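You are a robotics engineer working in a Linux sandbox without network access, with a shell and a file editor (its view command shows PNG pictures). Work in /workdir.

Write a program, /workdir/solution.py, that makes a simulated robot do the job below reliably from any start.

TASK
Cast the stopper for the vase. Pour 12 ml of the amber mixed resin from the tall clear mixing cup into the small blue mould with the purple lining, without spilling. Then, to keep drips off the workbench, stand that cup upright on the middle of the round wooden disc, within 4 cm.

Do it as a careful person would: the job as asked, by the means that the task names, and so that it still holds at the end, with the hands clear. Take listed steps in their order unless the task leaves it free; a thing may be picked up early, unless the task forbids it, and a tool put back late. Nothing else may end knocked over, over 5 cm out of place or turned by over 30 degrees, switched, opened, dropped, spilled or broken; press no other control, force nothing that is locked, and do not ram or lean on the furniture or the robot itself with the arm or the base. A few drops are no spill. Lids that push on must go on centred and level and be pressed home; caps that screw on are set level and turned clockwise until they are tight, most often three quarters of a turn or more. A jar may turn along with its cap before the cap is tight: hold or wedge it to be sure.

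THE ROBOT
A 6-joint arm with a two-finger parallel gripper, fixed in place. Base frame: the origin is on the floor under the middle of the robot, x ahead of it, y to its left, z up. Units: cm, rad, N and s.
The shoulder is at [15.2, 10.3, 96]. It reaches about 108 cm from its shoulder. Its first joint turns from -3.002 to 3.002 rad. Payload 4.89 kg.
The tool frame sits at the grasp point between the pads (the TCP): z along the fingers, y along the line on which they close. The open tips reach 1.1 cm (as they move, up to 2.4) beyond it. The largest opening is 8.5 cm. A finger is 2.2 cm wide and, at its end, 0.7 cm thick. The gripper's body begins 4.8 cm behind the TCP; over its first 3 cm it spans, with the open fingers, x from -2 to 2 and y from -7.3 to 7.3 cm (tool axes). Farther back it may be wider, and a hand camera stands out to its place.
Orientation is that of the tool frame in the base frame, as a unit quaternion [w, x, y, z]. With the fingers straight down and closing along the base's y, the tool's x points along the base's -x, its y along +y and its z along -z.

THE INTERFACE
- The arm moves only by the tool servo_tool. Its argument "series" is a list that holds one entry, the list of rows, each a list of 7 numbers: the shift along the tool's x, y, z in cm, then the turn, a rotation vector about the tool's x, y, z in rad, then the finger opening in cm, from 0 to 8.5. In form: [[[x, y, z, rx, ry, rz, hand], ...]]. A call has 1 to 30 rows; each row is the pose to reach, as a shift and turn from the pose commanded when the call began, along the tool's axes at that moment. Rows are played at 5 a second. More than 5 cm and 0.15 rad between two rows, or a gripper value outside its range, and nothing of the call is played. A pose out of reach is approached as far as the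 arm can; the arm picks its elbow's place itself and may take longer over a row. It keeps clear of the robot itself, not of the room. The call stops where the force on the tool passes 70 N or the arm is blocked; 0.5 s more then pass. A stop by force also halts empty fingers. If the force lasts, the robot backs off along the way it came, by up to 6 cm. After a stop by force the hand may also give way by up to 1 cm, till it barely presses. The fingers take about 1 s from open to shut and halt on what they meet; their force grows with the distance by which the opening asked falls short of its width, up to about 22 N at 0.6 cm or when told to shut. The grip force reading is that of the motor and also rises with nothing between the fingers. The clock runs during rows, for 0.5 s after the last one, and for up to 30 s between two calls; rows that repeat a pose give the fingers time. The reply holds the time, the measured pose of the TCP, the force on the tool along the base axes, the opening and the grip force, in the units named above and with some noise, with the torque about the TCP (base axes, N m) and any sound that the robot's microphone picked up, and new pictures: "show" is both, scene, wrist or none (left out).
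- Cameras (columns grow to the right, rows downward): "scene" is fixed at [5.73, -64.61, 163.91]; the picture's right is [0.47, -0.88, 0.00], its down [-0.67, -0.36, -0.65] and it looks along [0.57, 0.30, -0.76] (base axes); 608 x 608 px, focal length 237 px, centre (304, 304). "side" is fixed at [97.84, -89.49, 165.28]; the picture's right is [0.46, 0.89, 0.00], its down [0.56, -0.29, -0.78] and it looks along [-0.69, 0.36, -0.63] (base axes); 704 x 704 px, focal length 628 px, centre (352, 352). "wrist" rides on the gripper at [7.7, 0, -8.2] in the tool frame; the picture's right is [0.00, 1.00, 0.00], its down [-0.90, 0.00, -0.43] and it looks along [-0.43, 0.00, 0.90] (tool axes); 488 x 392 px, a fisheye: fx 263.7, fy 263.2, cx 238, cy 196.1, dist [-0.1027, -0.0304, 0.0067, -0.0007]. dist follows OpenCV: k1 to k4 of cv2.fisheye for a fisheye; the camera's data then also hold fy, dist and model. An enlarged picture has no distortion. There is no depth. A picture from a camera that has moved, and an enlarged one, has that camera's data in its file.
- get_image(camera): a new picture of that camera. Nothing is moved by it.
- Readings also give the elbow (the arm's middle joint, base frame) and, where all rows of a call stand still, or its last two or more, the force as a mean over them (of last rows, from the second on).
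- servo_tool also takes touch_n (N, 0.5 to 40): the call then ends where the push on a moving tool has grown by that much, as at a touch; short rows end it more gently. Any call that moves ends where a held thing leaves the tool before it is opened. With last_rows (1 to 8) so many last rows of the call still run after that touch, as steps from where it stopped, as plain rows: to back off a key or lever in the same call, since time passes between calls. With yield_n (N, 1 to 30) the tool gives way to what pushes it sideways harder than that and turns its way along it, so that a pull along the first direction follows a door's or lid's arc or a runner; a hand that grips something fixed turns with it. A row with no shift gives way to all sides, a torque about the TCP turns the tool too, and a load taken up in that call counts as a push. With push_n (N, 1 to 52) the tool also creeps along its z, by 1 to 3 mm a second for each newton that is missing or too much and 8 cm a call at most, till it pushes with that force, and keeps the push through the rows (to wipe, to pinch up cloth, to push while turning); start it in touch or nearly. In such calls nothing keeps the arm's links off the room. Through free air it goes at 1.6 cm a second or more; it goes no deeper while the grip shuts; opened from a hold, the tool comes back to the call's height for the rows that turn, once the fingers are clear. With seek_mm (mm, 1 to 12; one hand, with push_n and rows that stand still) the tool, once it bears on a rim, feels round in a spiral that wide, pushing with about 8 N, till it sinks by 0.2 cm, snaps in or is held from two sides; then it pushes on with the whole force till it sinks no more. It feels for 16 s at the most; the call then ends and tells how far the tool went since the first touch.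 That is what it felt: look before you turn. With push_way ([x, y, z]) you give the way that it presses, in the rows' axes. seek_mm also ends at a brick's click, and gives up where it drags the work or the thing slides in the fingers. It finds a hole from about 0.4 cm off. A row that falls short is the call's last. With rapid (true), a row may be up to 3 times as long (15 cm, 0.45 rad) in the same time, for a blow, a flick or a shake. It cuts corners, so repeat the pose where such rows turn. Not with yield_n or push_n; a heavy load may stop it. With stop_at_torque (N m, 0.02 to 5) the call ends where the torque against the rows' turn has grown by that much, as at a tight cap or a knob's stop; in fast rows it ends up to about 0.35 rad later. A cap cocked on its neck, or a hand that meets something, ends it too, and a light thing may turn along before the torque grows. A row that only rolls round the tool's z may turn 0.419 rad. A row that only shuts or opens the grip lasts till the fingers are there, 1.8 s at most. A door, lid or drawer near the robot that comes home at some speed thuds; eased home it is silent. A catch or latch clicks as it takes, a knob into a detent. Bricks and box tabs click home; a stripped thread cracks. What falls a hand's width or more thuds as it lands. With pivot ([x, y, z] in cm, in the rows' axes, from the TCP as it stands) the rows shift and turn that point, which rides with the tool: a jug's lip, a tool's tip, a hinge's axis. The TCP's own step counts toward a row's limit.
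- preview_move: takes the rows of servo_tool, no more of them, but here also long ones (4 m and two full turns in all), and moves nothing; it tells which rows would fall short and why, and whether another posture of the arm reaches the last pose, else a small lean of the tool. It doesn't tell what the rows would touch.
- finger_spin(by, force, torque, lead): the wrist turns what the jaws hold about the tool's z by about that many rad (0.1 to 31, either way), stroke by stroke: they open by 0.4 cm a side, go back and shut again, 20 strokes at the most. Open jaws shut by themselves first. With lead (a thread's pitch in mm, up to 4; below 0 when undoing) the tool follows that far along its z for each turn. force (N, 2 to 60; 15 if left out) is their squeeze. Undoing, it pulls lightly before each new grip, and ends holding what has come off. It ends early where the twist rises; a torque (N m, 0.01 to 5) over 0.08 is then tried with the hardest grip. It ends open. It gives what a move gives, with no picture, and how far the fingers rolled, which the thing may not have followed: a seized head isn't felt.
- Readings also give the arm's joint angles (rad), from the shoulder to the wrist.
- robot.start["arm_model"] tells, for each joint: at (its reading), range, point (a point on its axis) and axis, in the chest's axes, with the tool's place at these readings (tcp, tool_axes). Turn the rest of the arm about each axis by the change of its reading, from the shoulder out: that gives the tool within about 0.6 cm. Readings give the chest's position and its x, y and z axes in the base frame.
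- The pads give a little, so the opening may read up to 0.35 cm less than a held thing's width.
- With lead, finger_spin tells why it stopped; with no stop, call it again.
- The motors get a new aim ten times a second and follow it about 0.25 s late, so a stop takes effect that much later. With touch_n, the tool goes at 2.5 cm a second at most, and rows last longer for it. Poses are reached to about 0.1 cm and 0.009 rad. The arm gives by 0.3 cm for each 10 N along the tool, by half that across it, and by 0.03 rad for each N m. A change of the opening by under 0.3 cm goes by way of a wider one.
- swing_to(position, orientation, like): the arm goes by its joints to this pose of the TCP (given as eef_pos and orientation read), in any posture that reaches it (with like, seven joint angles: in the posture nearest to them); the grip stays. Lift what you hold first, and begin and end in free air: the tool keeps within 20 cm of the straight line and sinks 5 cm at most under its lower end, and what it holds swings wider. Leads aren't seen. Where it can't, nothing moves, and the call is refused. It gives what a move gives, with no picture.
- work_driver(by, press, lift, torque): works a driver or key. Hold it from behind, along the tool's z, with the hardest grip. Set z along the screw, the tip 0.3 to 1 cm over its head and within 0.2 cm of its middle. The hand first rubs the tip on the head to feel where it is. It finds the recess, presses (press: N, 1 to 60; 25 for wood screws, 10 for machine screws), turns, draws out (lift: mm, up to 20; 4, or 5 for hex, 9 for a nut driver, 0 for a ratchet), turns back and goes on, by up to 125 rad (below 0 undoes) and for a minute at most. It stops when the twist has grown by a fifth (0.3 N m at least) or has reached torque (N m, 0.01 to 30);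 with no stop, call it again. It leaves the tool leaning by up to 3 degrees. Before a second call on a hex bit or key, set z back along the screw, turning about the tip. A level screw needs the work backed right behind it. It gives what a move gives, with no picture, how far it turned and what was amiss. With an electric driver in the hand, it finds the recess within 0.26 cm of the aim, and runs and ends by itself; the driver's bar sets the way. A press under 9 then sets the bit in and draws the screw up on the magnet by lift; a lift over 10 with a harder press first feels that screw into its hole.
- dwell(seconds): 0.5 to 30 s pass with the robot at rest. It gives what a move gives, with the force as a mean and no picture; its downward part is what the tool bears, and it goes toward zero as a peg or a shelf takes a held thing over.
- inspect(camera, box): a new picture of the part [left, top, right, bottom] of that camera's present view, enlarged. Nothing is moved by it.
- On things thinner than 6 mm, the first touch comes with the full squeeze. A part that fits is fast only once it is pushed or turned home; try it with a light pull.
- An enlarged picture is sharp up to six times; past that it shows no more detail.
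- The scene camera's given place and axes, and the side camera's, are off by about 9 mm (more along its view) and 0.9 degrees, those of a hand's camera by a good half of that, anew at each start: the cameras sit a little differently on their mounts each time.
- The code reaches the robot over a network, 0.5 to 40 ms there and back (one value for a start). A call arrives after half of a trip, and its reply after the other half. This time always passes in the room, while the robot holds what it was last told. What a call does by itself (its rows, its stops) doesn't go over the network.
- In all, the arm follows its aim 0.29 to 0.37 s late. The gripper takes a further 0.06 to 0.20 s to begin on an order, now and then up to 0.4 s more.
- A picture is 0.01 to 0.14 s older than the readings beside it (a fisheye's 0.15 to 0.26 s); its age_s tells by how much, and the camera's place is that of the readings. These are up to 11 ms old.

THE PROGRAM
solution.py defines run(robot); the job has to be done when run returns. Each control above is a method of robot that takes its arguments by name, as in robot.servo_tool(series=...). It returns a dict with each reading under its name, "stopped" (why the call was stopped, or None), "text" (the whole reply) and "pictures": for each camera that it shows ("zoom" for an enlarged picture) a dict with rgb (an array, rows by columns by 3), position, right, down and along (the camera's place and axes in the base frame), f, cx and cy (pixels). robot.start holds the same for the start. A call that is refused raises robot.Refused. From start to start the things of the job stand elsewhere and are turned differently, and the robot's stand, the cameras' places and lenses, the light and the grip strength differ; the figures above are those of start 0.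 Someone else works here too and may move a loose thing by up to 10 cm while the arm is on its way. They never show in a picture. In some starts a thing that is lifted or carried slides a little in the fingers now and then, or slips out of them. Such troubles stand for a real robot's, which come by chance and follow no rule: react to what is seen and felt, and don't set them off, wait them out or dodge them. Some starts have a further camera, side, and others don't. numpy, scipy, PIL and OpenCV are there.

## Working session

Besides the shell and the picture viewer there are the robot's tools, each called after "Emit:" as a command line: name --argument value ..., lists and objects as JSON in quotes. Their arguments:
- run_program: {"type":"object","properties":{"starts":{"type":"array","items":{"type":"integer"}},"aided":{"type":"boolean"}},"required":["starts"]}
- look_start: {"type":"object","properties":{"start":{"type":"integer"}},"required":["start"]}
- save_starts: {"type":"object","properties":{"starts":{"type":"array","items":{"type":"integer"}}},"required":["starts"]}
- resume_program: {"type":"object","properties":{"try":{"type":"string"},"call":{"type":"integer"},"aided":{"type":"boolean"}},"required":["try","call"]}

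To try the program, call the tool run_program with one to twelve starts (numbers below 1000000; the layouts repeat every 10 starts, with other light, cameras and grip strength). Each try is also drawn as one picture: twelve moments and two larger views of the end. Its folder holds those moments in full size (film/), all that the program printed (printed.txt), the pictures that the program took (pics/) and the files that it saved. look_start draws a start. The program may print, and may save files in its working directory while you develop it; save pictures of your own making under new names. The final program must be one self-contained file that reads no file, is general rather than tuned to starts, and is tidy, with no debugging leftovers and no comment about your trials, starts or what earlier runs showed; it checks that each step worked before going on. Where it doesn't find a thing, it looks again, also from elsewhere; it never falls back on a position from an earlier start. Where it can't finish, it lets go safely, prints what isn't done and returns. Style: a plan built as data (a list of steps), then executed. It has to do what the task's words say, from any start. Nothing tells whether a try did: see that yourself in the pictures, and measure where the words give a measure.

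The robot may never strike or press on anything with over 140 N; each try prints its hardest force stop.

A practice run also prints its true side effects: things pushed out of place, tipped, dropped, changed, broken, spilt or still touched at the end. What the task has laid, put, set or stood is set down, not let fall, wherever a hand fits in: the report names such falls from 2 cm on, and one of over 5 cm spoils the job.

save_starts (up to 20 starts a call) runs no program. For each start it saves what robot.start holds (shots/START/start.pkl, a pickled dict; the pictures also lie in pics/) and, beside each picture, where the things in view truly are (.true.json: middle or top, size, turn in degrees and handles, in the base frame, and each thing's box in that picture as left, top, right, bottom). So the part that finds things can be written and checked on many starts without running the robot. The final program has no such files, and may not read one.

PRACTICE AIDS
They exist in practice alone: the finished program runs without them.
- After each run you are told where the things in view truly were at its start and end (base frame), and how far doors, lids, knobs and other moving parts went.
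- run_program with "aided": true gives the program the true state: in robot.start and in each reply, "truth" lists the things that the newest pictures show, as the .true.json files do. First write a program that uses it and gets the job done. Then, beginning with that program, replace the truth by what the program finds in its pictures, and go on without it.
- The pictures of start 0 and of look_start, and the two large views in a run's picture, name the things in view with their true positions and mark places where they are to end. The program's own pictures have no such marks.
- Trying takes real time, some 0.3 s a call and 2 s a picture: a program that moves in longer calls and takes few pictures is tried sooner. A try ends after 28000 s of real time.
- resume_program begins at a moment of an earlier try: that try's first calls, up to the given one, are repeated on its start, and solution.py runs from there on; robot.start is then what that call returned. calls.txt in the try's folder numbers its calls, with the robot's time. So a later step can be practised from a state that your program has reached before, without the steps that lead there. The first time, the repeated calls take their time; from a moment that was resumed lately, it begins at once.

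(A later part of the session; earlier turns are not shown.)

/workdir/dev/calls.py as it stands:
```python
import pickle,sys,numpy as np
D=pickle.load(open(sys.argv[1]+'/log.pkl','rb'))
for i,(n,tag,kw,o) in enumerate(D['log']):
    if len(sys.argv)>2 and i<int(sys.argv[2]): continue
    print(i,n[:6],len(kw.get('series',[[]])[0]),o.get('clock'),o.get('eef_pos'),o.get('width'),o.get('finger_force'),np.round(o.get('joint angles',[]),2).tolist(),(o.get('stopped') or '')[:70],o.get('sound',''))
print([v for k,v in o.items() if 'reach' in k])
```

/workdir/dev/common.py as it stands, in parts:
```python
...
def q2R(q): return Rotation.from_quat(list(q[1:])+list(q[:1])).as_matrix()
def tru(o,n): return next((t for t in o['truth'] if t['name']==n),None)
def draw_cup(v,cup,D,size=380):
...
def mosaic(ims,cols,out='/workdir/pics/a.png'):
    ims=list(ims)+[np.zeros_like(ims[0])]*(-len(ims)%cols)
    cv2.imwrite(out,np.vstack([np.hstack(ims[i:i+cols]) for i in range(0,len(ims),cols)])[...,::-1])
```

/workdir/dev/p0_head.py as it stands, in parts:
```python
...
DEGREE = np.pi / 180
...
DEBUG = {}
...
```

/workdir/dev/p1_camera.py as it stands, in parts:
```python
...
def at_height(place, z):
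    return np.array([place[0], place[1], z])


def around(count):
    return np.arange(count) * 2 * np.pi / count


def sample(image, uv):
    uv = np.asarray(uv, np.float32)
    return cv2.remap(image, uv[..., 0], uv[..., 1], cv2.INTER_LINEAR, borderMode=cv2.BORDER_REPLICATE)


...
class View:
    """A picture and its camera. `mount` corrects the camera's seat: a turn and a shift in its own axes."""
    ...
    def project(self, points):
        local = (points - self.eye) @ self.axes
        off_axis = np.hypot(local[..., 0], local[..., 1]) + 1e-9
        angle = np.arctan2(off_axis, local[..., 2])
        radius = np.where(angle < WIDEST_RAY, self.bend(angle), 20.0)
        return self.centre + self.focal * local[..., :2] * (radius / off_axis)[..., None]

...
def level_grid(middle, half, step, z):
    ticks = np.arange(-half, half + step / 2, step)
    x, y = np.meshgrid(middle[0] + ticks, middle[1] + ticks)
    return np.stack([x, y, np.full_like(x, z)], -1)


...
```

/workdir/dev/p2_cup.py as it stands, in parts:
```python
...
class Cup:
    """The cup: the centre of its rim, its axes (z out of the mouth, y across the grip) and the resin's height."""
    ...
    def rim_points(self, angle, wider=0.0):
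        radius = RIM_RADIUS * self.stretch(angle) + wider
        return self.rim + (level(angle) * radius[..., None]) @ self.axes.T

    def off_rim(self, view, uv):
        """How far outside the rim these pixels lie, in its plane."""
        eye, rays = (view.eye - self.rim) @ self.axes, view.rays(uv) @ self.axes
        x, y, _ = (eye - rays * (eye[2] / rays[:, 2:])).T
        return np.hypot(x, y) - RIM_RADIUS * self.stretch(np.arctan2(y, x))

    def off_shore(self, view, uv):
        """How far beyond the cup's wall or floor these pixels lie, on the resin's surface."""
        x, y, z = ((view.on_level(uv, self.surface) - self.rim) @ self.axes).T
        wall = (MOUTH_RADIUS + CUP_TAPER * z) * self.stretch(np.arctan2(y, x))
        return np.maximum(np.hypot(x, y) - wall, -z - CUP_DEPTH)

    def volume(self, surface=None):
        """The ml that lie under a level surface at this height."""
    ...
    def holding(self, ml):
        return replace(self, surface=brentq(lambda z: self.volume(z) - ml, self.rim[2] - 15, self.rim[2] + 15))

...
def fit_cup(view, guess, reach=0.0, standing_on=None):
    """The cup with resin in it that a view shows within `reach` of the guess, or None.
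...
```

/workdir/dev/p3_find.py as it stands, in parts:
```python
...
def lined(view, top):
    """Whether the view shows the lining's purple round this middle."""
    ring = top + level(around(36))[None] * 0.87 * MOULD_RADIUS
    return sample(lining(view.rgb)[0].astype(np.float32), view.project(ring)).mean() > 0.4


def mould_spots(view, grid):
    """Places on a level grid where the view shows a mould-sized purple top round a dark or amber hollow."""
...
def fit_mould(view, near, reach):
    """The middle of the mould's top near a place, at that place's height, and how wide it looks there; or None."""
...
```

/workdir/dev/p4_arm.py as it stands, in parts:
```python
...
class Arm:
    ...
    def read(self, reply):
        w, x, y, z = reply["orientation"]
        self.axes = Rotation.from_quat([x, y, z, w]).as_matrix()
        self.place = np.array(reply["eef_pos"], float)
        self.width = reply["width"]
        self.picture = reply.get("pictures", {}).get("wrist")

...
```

```bash
cd /workdir && python3 dev/calls.py runs/012_start24 20; python3 dev/calls.py runs/011_start24 20 | head -9; python3 -c "
import pickle
D=pickle.load(open('runs/012_start24/log.pkl','rb'))
for i in range(21,28): print(i,D['log'][i][3]['text'][:700].replace('\n',' | '))
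print(D['log'][45][3]['text'].replace('\n',' | '))
"; ls runs/012_start24/film
```

```text
20 servo_ 11 41.5 [21.55, -59.16, 111.55] 6.81 8.8 [-1.83, 0.07, 0.0, 1.8, 2.03, 0.8, 1.81]  
21 previe 5 None None None None []  
22 previe 1 None None None None []  
23 servo_ 15 45.3 [28.68, -41.1, 111.85] 6.69 5.9 [-1.76, -0.19, 0.0, 1.92, 1.49, 0.83, 1.21]  
24 servo_ 3 46.8 [28.68, -41.1, 111.84] 6.54 13.8 [-1.75, -0.19, 0.0, 1.92, 1.49, 0.83, 1.22]  
25 previe 1 None None None None []  
26 previe 1 None None None None []  
27 servo_ 16 49.8 [33.91, -26.73, 117.44] 6.45 8.1 [-1.7, -0.56, 0.0, 2.04, 1.27, 0.75, 1.26] stopped in row 12: the arm was blocked (upper arm on something outside 
28 servo_ 7 51.8 [33.77, -26.93, 111.13] 6.45 7.6 [-1.71, -0.56, 0.0, 2.2, 1.42, 0.74, 1.27]  
29 previe 5 None None None None []  
30 previe 1 None None None None []  
31 servo_ 12 55.1 [27.78, -40.77, 110.94] 6.45 7.8 [-1.84, -0.17, 0.0, 1.96, 1.34, 0.7, 1.0]  
32 previe 1 None None None None []  
33 previe 1 None None None None []  
34 servo_ 16 58.2 [33.56, -25.56, 117.15] 6.45 7.6 [-1.78, -0.58, 0.0, 2.06, 1.09, 0.67, 1.08] stopped in row 13: the arm was blocked (upper arm on something outside 
35 servo_ 7 61.0 [33.37, -26.55, 111.26] 6.41 6.7 [-1.78, -0.56, 0.0, 2.21, 1.26, 0.67, 1.11] stopped in row 7: the arm was blocked (upper arm on something outside) 
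36 previe 5 None None None None []  
37 previe 1 None None None None []  
38 servo_ 12 64.1 [27.53, -40.91, 110.73] 6.41 6.8 [-1.85, -0.16, 0.0, 1.96, 1.34, 0.7, 1.0]  
39 previe 1 None None None None []  
40 previe 1 None None None None []  
41 servo_ 16 67.3 [33.77, -25.45, 116.97] 6.41 6.5 [-1.79, -0.58, 0.0, 2.08, 1.07, 0.65, 1.06] stopped in row 13: the arm was blocked (upper arm on something outside 
42 servo_ 7 69.3 [33.75, -25.48, 110.3] 6.41 6.2 [-1.8, -0.58, 0.0, 2.25, 1.23, 0.64, 1.06]  
43 previe 5 None None None None []  
44 previe 1 None None None None []  
45 servo_ 13 71.8 [29.46, -36.04, 110.43] 6.33 5.1 [-1.85, -0.28, 0.0, 2.07, 1.3, 0.66, 0.98]  
46 servo_ 3 73.0 [29.47, -36.02, 110.43] 6.33 5.2 [-1.85, -0.28, 0.0, 2.07, 1.3, 0.66, 0.98]  
47 servo_ 3 74.5 [29.48, -36.02, 110.42] 6.17 14.0 [-1.85, -0.28, 0.0, 2.07, 1.3, 0.66, 0.98]  
48 servo_ 4 75.5 [29.47, -36.02, 110.42] 6.17 13.4 [-1.85, -0.28, 0.0, 2.07, 1.3, 0.66, 0.98]  
49 servo_ 4 76.9 [29.59, -36.14, 111.47] 6.17 12.9 [-1.84, -0.28, 0.0, 2.05, 1.28, 0.66, 0.99]  
50 previe 2 None None None None []  
51 servo_ 16 80.8 [27.65, -58.36, 110.84] 6.17 12.9 [-1.78, 0.27, 0.0, 1.55, 1.38, 0.61, 1.07]  
52 servo_ 16 84.6 [26.15, -80.62, 109.85] 6.17 13.1 [-1.74, 0.9, 0.0, 0.59, 1.04, 0.56, 1.08]  
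53 servo_ 10 90.3 [25.91, -80.51, 98.52] 6.17 13.3 [-1.75, 0.91, 0.0, 0.85, 1.33, 0.56, 1.09]  
54 servo_ 18 93.4 [25.85, -80.51, 96.65] 6.17 13.2 [-1.75, 0.92, 0.0, 0.88, 1.37, 0.56, 1.09] stopped in row 12: the force on the tool changed by as much as was ask 
[]
20 servo_ 11 41.7 [21.61, -59.05, 111.5] 6.79 9.0 [-1.83, 0.06, 0.0, 1.8, 2.05, 0.81, 1.82]  
21 previe 5 None None None None []  
22 previe 1 None None None None []  
23 servo_ 15 45.5 [28.76, -41.15, 111.94] 6.75 6.9 [-1.75, -0.18, 0.0, 1.91, 1.47, 0.82, 1.21]  
24 previe 5 None None None None []  
25 servo_ 11 48.6 [41.35, -39.84, 111.44] 6.75 7.4 [-1.47, -0.12, 0.0, 1.97, 1.9, 0.75, 1.6]  
26 servo_ 14 52.2 [40.26, -40.08, 104.78] 6.75 7.2 [-1.22, 0.0, 0.0, 1.85, 1.93, 1.37, 1.83]  
27 servo_ 11 55.1 [40.74, -40.19, 102.82] 6.75 7.6 [-1.09, 0.1, 0.0, 1.76, 1.86, 1.63, 1.95]  
28 inspec 0 None None None None []  
21 every row is in reach
22 every row is in reach
23 clock: 45.3 | eef_pos: [28.68, -41.1, 111.85] | orientation: [-0.012, 0.925, 0.036, 0.378] | contact_force: [-0.3, 0.1, -0.6] | mean force: [0.37, 0.02, -1.05] | moment: [-0.02, -0.02, 0.01] | width: 6.69 | finger_force: 5.9 | joint angles: [-1.756, -0.187, 0.0, 1.916, 1.487, 0.826, 1.213] | elbow: [8.11, 7.61, 137.77] | joints allow a turn about the tool's z of: [1.745, -4.189] | chest position: [0.0, 0.0, 96.01] | chest axes: [[1.0, 0.0, 0.0], [0.0, 1.0, 0.0], [0.0, 0.0, 1.0]]
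24 clock: 46.8 | eef_pos: [28.68, -41.1, 111.84] | orientation: [-0.012, 0.925, 0.036, 0.378] | contact_force: [0.1, 0.3, -0.6] | mean force: [-0.11, -0.06, -0.54] | moment: [0.01, 0.04, 0.04] | width: 6.54 | finger_force: 13.8 | joint angles: [-1.754, -0.187, 0.0, 1.918, 1.489, 0.826, 1.215] | elbow: [8.11, 7.61, 137.77] | joints allow a turn about the tool's z of: [1.745, -4.189] | chest position: [0.0, 0.0, 96.01] | chest axes: [[1.0, 0.0, 0.0], [0.0, 1.0, 0.0], [0.0, 0.0, 1.0]]
25 would fall short: row 1 (row 1: the arm would meet the robot's body; short by 2.9 cm and 0.017 rad; no clear posture reaches the last pose from here; it does with the tool turned by [0.175, 0.017, 0.192] rad about the base axes)
26 every row is in reach
27 clock: 49.8 | eef_pos: [33.91, -26.73, 117.44] | orientation: [-0.008, 0.913, 0.04, 0.407] | contact_force: [0.1, 0.2, 0.2] | moment: [0.01, 0.01, 0.0] | width: 6.45 | finger_force: 8.1 | joint angles: [-1.698, -0.555, 0.0, 2.035, 1.271, 0.752, 1.265] | elbow: [9.7, 22.11, 132.11] | joints allow a turn about the tool's z of: [1.745, -4.189] | the upper arm leant on something, up to 72 N | chest position: [0.0, -0.01, 96.01] | chest axes: [[1.0, 0.0, 0.0], [0.0, 1.0, 0.0001], [0.0, -0.0001, 1.0]] | hardest press of base, trunk or arm so far: 45 N | stops so far: 1 | stopped in row 12: the arm was blocked (upper arm on something outside); the commanded pose is now the measured one
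clock: 71.8 | eef_pos: [29.46, -36.04, 110.43] | orientation: [-0.02, 0.878, 0.03, 0.477] | contact_force: [-0.1, 0.3, -0.5] | moment: [0.03, 0.02, 0.01] | width: 6.33 | finger_force: 5.1 | joint angles: [-1.848, -0.281, 0.0, 2.072, 1.299, 0.665, 0.981] | elbow: [9.9, 11.32, 136.75] | out of reach, approached as far as the arm can: row 8 (row 8: the arm would meet the robot's body; short by 2.2 cm and 0.0 rad) | joints allow a turn about the tool's z of: [0.0, -4.014] | the upper arm leant on something, up to 23 N | chest position: [-0.0, 0.01, 96.0] | chest axes: [[1.0, 0.0, 0.0], [0.0, 1.0, 0.0], [0.0, 0.0, 1.0]] | hardest press of base, trunk or arm so far: 79 N | stops so far: 4
00_0s.png
01_7s.png
02_20s.png
03_28s.png
04_34s.png
05_47s.png
06_52s.png
07_64s.png
08_69s.png
09_74s.png
10_90s.png
11_93s.pngException ignored on flushing sys.stdout:
BrokenPipeError: [Errno 32] Broken pipe
```

View /workdir/runs/012_start24/film.png

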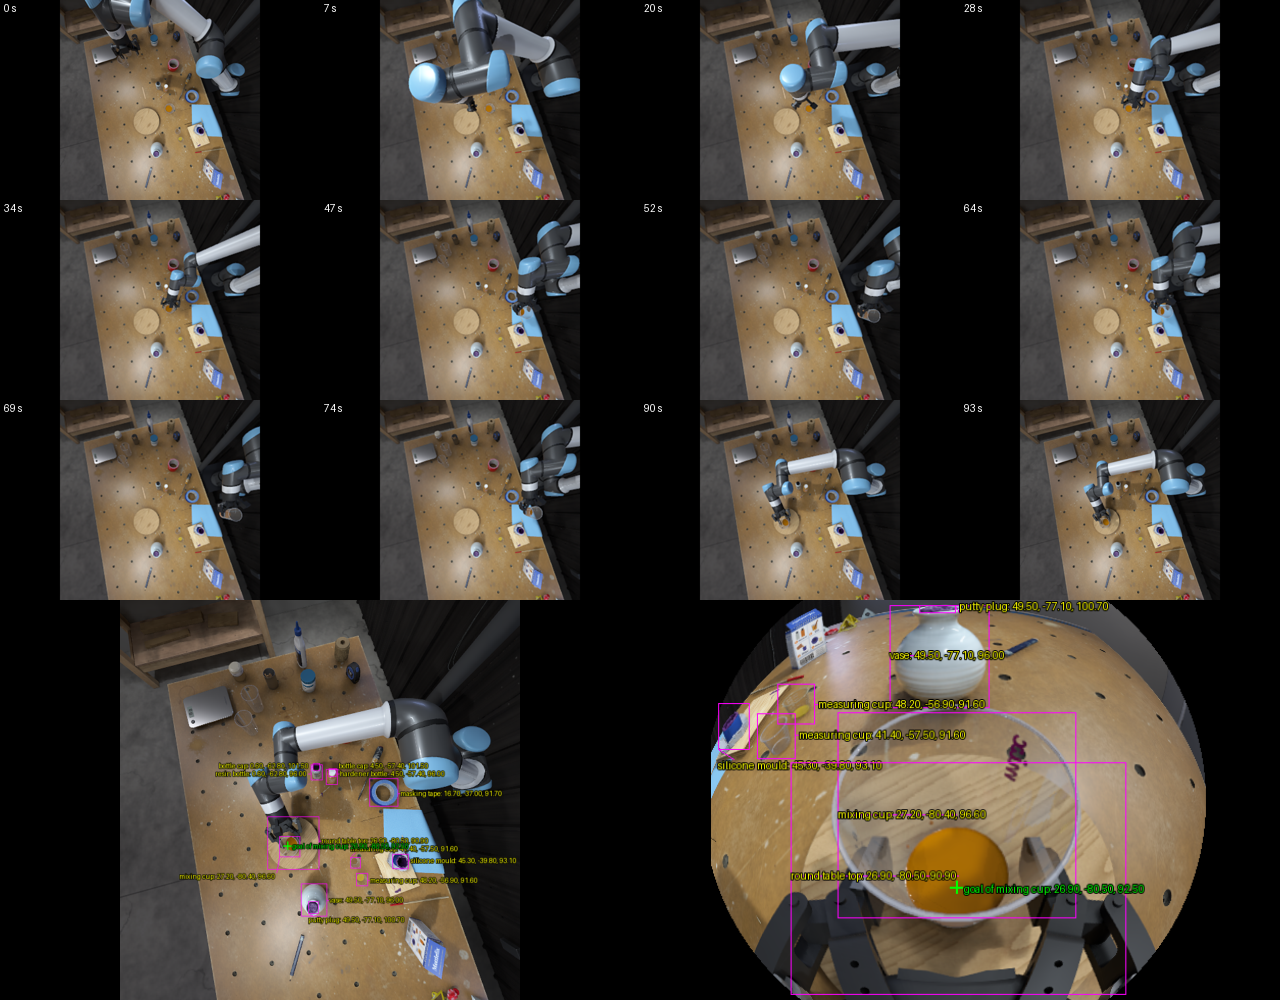

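```bash
cd /workdir && cat > dev/t_tmp.py <<'E'
exec(open('/workdir/dev/common.py').read())
ims=[]
for r,idx in (('012_start24',(23,24,31,38,45)),('011_start24',(23,)),('012_start26',(23,26,27,29,30)),('012_start22',(19,)),('012_start28',(19,22,23))):
    D=pickle.load(open(f'runs/{r}/log.pkl','rb'))
    m=at_height(tru(D['log'][0][3],'silicone mould')['centre'],95)
    for i in idx:
        o=D['log'][i][3]
        v=View(o['pictures']['wrist'],D['mount'])
        sp=mould_spots(v,level_grid(m,20,0.2,95)); print(r,i,sp,fit_mould(v,m,16),lined(v,m))
        uv=v.project(m); k=3
        a=cv2.warpAffine(v.picture['rgb'],np.array([[k,0,140-k*uv[0]],[0,k,140-k*uv[1]]]),(280,280),flags=cv2.INTER_CUBIC)
        ims.append(a)
mosaic(ims,5)
E
python3 dev/t_tmp.py
```

```text
012_start24 23 [] None False
012_start24 24 [] None False
012_start24 31 [] None False
012_start24 38 [] None False
012_start24 45 [] None False
011_start24 23 [array([ 45.3, -39.8,  95. ])] (array([ 45.63, -39.81,  95.  ]), np.float64(2.1033063862271213)) True
012_start26 23 [array([ 50.3, -39.8,  95. ])] (array([ 50.34, -39.87,  95.  ]), np.float64(2.237527521661381)) False
012_start26 26 [array([ 50.3, -40. ,  95. ])] (array([ 50.7 , -39.88,  95.  ]), np.float64(2.068032154899925)) True
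012_start26 27 [array([ 50.3, -39.8,  95. ])] (array([ 50.46, -39.89,  95.  ]), np.float64(2.313806960697775)) True
012_start26 29 [array([ 50.3, -40. ,  95. ])] (array([ 50.54, -39.91,  95.  ]), np.float64(2.2586541481501987)) True
012_start26 30 [array([ 50.9, -39.8,  95. ])] (array([ 50.64, -39.87,  95.  ]), np.float64(2.2077529892428274)) True
012_start22 19 [array([44.9, 45.2, 95. ])] (array([44.92, 45.23, 95.  ]), np.float64(2.343457459514275)) True
012_start28 19 [array([44.7, 45.2, 95. ])] (array([44.76, 45.21, 95.  ]), np.float64(2.430442633735464)) True
012_start28 22 [array([44.9, 45.4, 95. ])] (array([44.79, 45.45, 95.  ]), np.float64(2.368079925173918)) True
012_start28 23 [array([44.9, 45.4, 95. ])] (array([44.83, 45.46, 95.  ]), np.float64(2.390882750146185)) True
```

View /workdir/pics/a.png

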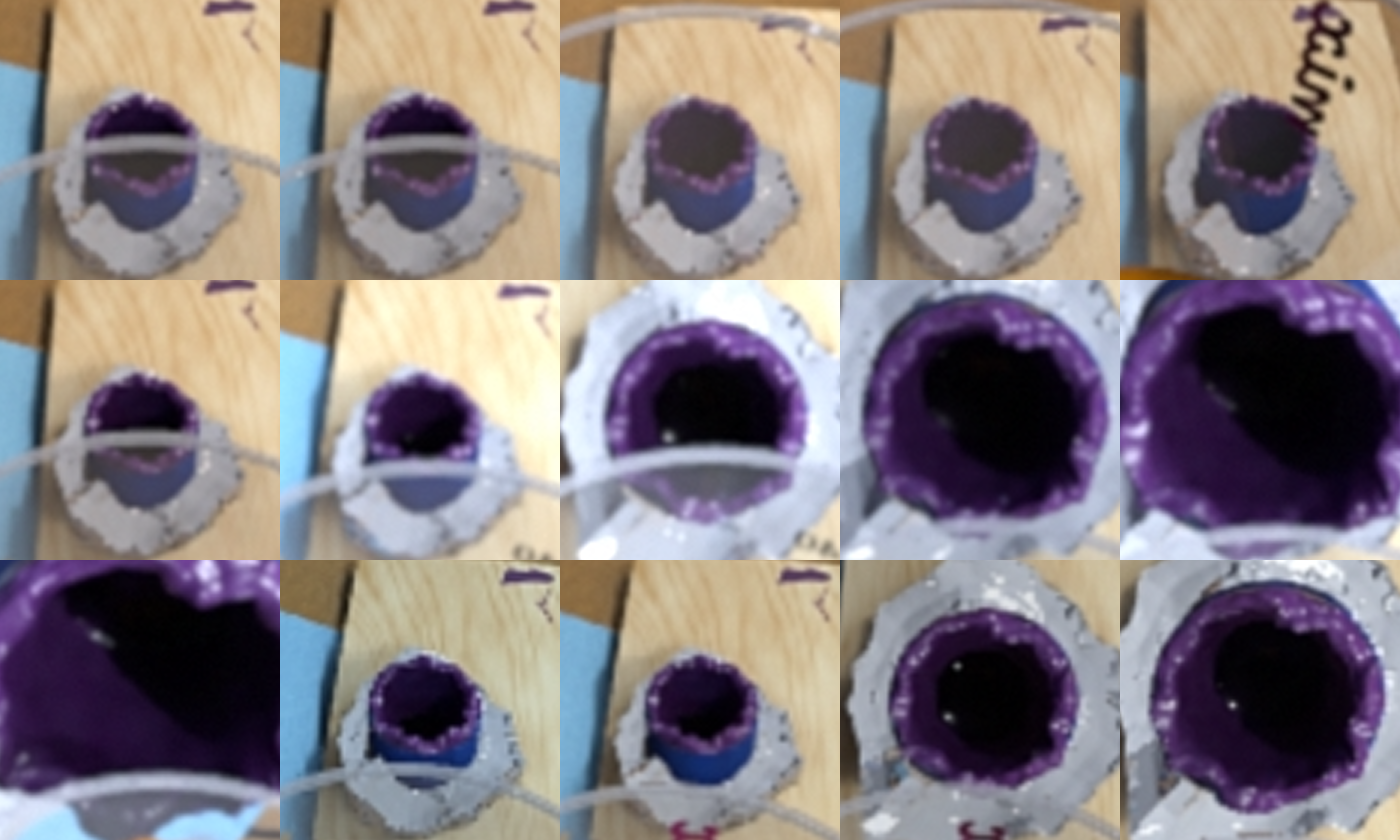

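```bash
cd /workdir && cat > dev/t_fits.py <<'E'
exec(open('/workdir/dev/common.py').read())
D=pickle.load(open(f'runs/{sys.argv[1]}/log.pkl','rb')); ims=[]
for i in map(int,sys.argv[2:]):
    tag,j,c=min([c for c in D['cups'] if c[2] and D['log'][c[1]][3].get('pictures')],key=lambda c:abs(c[1]-i))
    pv=lambda i:View(next(iter(D['log'][i][3]['pictures'].values())),D['mount'])
    def pose(i):
        while 'eef_pos' not in D['log'][i][3]: i-=1
        o=D['log'][i][3]; return np.array(o['eef_pos']),q2R(o['orientation'])
    v=pv(i); (p0,A0),(p,A)=pose(j),pose(i); c=Cup(**c)
    g=replace(c,rim=p+A@((c.rim-p0)@A0),axes=A@A0.T@c.axes).holding(c.volume())
    f=fit_cup(v,g,1.8 if v.fisheye else 0); cup=DEBUG['cup']
    print(i,f is not None,'arm %.1f tilt %.1f V %.1f head %.2f sq %.3f'%(np.arctan2(-A[2,2],A[2,0])/DEGREE-45,cup.tilt/DEGREE,cup.volume(),cup.head,cup.squeeze),(cup.rim-p)@A,(cup.foot-p)@A,np.array(DEBUG['q']))
    ims.append(draw_cup(v,cup,DEBUG))
mosaic(ims,min(4,len(ims)))
E
python3 dev/t_fits.py 012_start26 27 28 29 30 36 50 61 64
```

```text
27 True arm 49.8 tilt 50.2 V 39.9 head -2.32 sq 0.031 [ 2.16  0.14 -1.88] [-4.55  0.21  4.74] [0.6  1.   0.97 0.11]
28 True arm 49.8 tilt 50.6 V 40.4 head -2.25 sq 0.025 [ 2.09  0.18 -1.87] [-4.66  0.3   4.69] [0.6  1.   1.95 0.12]
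29 True arm 59.1 tilt 57.9 V 36.0 head -1.47 sq 0.012 [ 2.02  0.21 -1.82] [-4.5   0.27  4.98] [0.48 0.95 0.68 0.26]
30 True arm 69.8 tilt 69.5 V 33.0 head -0.19 sq 0.023 [ 2.18  0.18 -1.6 ] [-4.45  0.25  5.1 ] [0.49 0.95 1.52 0.73]
36 True arm 68.8 tilt 69.9 V 31.4 head -0.19 sq -0.014 [ 2.    0.18 -1.57] [-4.78  0.17  4.97] [0.55 0.98 1.16 0.59]
50 True arm 72.7 tilt 73.0 V 32.4 head 0.16 sq -0.000 [ 2.06  0.18 -1.51] [-4.63  0.24  5.12] [0.59 1.   0.98 0.24]
61 True arm 75.5 tilt 77.1 V 18.1 head 0.19 sq 0.017 [ 2.15  0.24 -1.68] [-4.7   0.1   4.79] [0.58 0.96 0.84 0.83]
64 True arm 48.4 tilt 49.1 V 28.4 head -2.85 sq 0.025 [ 2.07  0.24 -1.84] [-4.68  0.32  4.74] [0.63 1.   1.29 0.11]
```

View /workdir/pics/a.png

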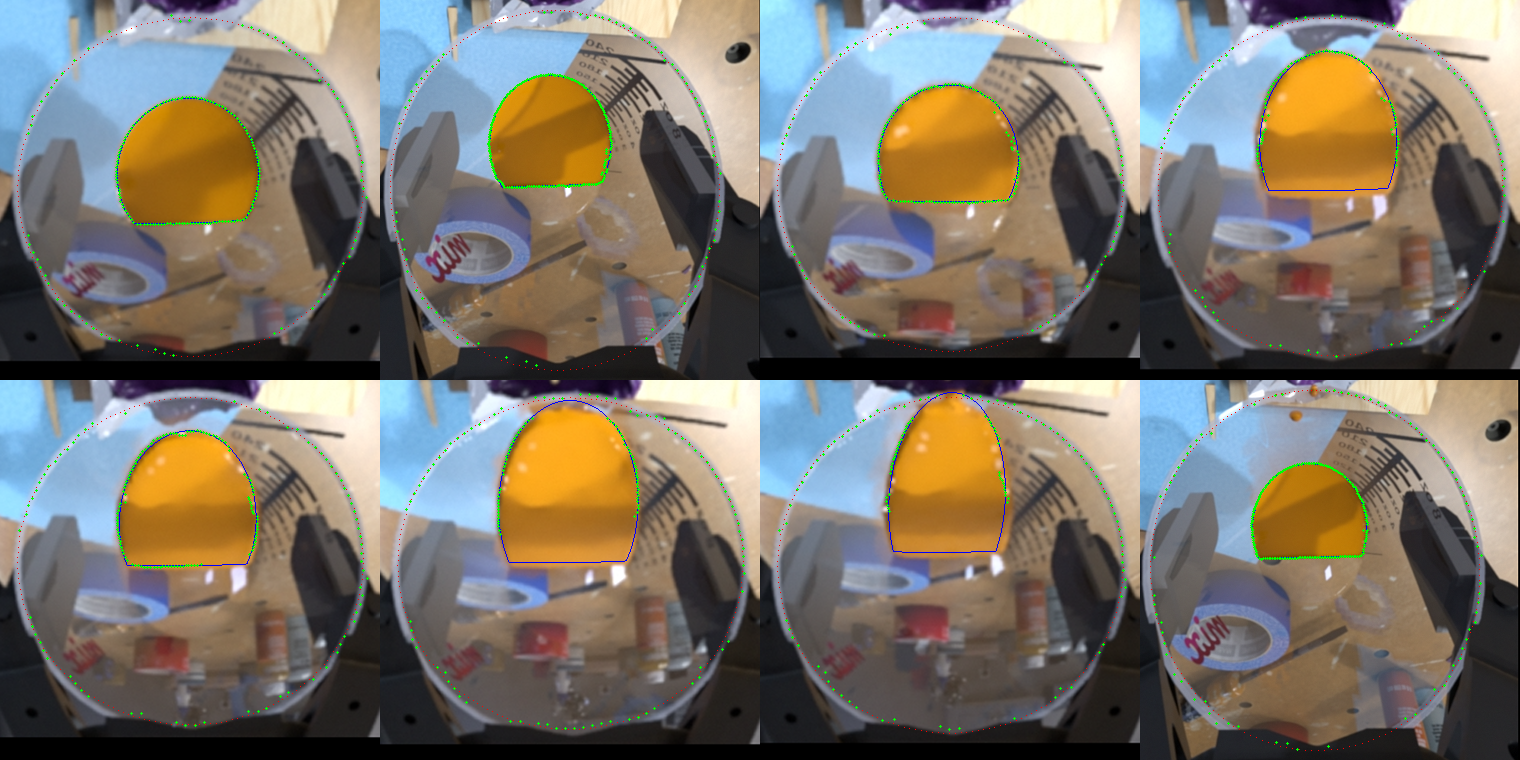

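```bash
cd /workdir && cat > dev/frames.py <<'E'
def frames(run, every=1):
    """(index, view, guess, arm tilt, pose) for all pictures with a held cup"""
    D=pickle.load(open(f'/workdir/runs/{run}/log.pkl','rb'))
    def pose(i):
        while 'eef_pos' not in D['log'][i][3]: i-=1
        o=D['log'][i][3]; return np.array(o['eef_pos']),q2R(o['orientation']),o['width']
    C=[c for c in D['cups'] if c[2] and pose(c[1])[2]<7.5]; out=[]
    for i,(n,_,kw,o) in enumerate(D['log']):
        if i==0 or not o.get('pictures') or pose(i)[2]>7.5: continue
        tag,j,c=min(C,key=lambda c:abs(c[1]-i))
        v=View(next(iter(o['pictures'].values())),D['mount']); (p0,A0,_),(p,A,_)=pose(j),pose(i); c=Cup(c['rim'],c['axes'],c['surface'],0.035)
        g=replace(c,rim=p+A@((c.rim-p0)@A0),axes=A@A0.T@c.axes).holding(c.volume())
        out.append((i,v,g,np.arctan2(-A[2,2],A[2,0])/DEGREE-45,(p,A)))
    return out[::every]
E
cat > dev/t_tmp.py <<'E'
exec(open('/workdir/dev/common.py').read()); exec(open('/workdir/dev/frames.py').read())
for r in ('010_start20','012_start22','011_start24','012_start26','012_start28'):
    F=frames(r); print(r)
    for i,v,g,arm,_ in F[2:30:5]:
        c=fit_cup(v,g,1.8 if v.fisheye else 0)
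        if c is None: print(i,'none'); continue
        a=around(120); rim=sample(v.rgb,v.project(c.rim_points(a[None])))[0]; out=sample(v.rgb,v.project(c.rim_points(a[None],0.3)))[0]
        k=np.polyfit(out.mean(1),rim.mean(1),1)
        gg=np.stack(np.meshgrid(np.arange(0,v.rgb.shape[1],2),np.arange(0,v.rgb.shape[0],2)),-1).reshape(-1,2)
        px=v.rgb[gg[:,1],gg[:,0]]+1; s=c.off_shore(v,gg); ins=c.off_rim(v,gg)<-0.3
        q=px[:,2]/px[:,0]; gr=px[:,1]/px[:,0]
        print(i,'%3.0f'%arm,'rim',np.percentile(rim.mean(1),[10,50,90]).round(),np.median(rim,0).round(),'fix %.0f'%(k[1]/(1-k[0])),'| b/r in',np.percentile(q[ins&(s<-0.1)],[5,50,95]),'out',np.percentile(q[ins&(s>0.4)&(px[:,0]>50)],[2,10,50]),'g/r',np.percentile(gr[ins&(s<-0.1)],[2,98]))
E
python3 dev/t_tmp.py
```

```text
010_start20
23  -0 rim [ 43. 125. 132.] [130. 126. 121.] fix 155 | b/r in [0.01 0.02 0.04] out [0.48 0.51 0.58] g/r [0.58 0.61]
28  34 rim [ 20. 101. 118.] [102. 100. 100.] fix 110 | b/r in [0.01 0.02 0.05] out [0.42 0.49 0.7 ] g/r [0.58 0.61]
33  62 rim [ 19. 114. 146.] [121. 113. 106.] fix 128 | b/r in [0.07 0.1  0.15] out [0.4  0.48 0.63] g/r [0.59 0.65]
38  66 rim [ 16.  96. 123.] [99. 95. 93.] fix 112 | b/r in [0.07 0.09 0.12] out [0.35 0.45 0.58] g/r [0.59 0.62]
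43  67 rim [ 22. 124. 156.] [131. 122. 115.] fix 142 | b/r in [0.08 0.11 0.2 ] out [0.4  0.49 0.62] g/r [0.6  0.65]
48  68 rim [ 17. 102. 129.] [106. 101.  97.] fix 118 | b/r in [0.07 0.1  0.14] out [0.37 0.45 0.58] g/r [0.59 0.62]
012_start22
16  -0 rim [ 51. 151. 172.] [147. 151. 158.] fix 185 | b/r in [0.01 0.03 0.05] out [0.62 0.65 0.72] g/r [0.65 0.69]
24  50 rim [ 15. 109. 139.] [102. 109. 120.] fix 119 | b/r in [0.02 0.06 0.11] out [0.57 0.59 0.89] g/r [0.65 0.68]
29  71 rim [ 20. 115. 151.] [107. 114. 117.] fix 126 | b/r in [0.1  0.13 0.22] out [0.46 0.6  0.75] g/r [0.66 0.72]
34  72 rim [ 23. 121. 166.] [118. 120. 121.] fix 136 | b/r in [0.11 0.14 0.22] out [0.47 0.62 0.77] g/r [0.66 0.71]
39  74 rim [ 20. 110. 151.] [108. 110. 112.] fix 128 | b/r in [0.1  0.13 0.24] out [0.47 0.63 0.8 ] g/r [0.66 0.71]
44  75 rim [ 21. 112. 150.] [108. 110. 113.] fix 126 | b/r in [0.1  0.14 0.27] out [0.49 0.63 0.82] g/r [0.66 0.72]
011_start24
20   0 rim [ 72. 165. 180.] [175. 163. 157.] fix 167 | b/r in [0.01 0.03 0.06] out [0.52 0.56 0.63] g/r [0.59 0.62]
28  48 rim [ 94. 121. 144.] [126. 118. 119.] fix 130 | b/r in [0.01 0.05 0.1 ] out [0.48 0.52 0.74] g/r [0.59 0.71]
33  71 rim [ 47. 122. 157.] [129. 119. 117.] fix 134 | b/r in [0.08 0.1  0.17] out [0.41 0.51 0.66] g/r [0.6  0.65]
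38  72 rim [ 57. 132. 175.] [141. 129. 128.] fix 148 | b/r in [0.09 0.11 0.22] out [0.42 0.53 0.67] g/r [0.6  0.67]
43  74 rim [ 47. 128. 171.] [135. 126. 124.] fix 145 | b/r in [0.09 0.11 0.19] out [0.43 0.53 0.68] g/r [0.6  0.64]
48  75 rim [ 41. 124. 164.] [133. 122. 118.] fix 141 | b/r in [0.08 0.1  0.21] out [0.44 0.54 0.69] g/r [0.6  0.65]
012_start26
20   0 rim [ 58. 168. 210.] [169. 166. 169.] fix 191 | b/r in [0.01 0.02 0.06] out [0.65 0.68 0.73] g/r [0.63 0.66]
28  50 rim [ 31. 153. 199.] [152. 150. 156.] fix 162 | b/r in [0.04 0.09 0.14] out [0.51 0.59 0.85] g/r [0.63 0.67]
34  59 rim [ 29. 144. 193.] [142. 141. 146.] fix 157 | b/r in [0.11 0.14 0.21] out [0.51 0.6  0.84] g/r [0.64 0.71]
39  70 rim [ 36. 143. 195.] [143. 140. 142.] fix 158 | b/r in [0.11 0.15 0.23] out [0.49 0.62 0.84] g/r [0.64 0.69]
44  71 rim [ 44. 144. 199.] [146. 141. 145.] fix 161 | b/r in [0.11 0.15 0.25] out [0.52 0.63 0.84] g/r [0.64 0.69]
49  72 rim [ 49. 144. 202.] [148. 141. 144.] fix 165 | b/r in [0.11 0.15 0.27] out [0.55 0.64 0.84] g/r [0.64 0.69]
012_start28
16  -0 rim [ 48. 158. 174.] [162. 156. 156.] fix 193 | b/r in [0.01 0.03 0.07] out [0.52 0.58 0.66] g/r [0.61 0.64]
24  50 rim [ 19. 118. 148.] [114. 116. 122.] fix 128 | b/r in [0.02 0.05 0.09] out [0.48 0.53 0.77] g/r [0.61 0.7 ]
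29  71 rim [ 23. 125. 162.] [127. 123. 122.] fix 139 | b/r in [0.09 0.12 0.23] out [0.46 0.56 0.71] g/r [0.62 0.67]
34  72 rim [ 22. 119. 159.] [123. 116. 118.] fix 136 | b/r in [0.08 0.12 0.23] out [0.46 0.56 0.71] g/r [0.62 0.67]
39  74 rim [ 22. 116. 153.] [119. 114. 113.] fix 130 | b/r in [0.08 0.12 0.26] out [0.46 0.57 0.72] g/r [0.62 0.7 ]
44  74 rim [ 23. 114. 151.] [119. 112. 113.] fix 126 | b/r in [0.08 0.12 0.25] out [0.46 0.57 0.74] g/r [0.63 0.68]
```

```bash
cd /workdir && cat > dev/t_tmp.py <<'E'
exec(open('/workdir/dev/common.py').read()); exec(open('/workdir/dev/frames.py').read())
rows=[]
for r,idx in (('012_start26',(20,28,30,50)),('012_start22',(24,39)),('011_start24',(28,43)),('010_start20',(43,))):
    for i,v,g,arm,_ in frames(r):
        if i not in idx: continue
        c=fit_cup(v,g,1.8 if v.fisheye else 0)
        a=around(1440)-np.pi; off=np.arange(-0.5,0.5,0.01)
        s=sample(v.rgb,v.project(c.rim_points(a[None],off[:,None]))).astype(np.uint8)
        eye, rays = (v.eye - c.rim) @ c.axes, v.rays(DEBUG['rim']) @ c.axes
        x, y, _ = (eye - rays * (eye[2] / rays[:, 2:])).T
        for an,o in zip(np.arctan2(y,x),c.off_rim(v,DEBUG['rim'])): cv2.circle(s,(int((an+np.pi)/2/np.pi*1440),int(50+o*100)),1,(255,0,0),-1)
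        s[-2:]=255; rows.append(s)
cv2.imwrite('pics/a.png',np.vstack(rows)[...,::-1])
E
python3 dev/t_tmp.py
```

```text
(no output)
```

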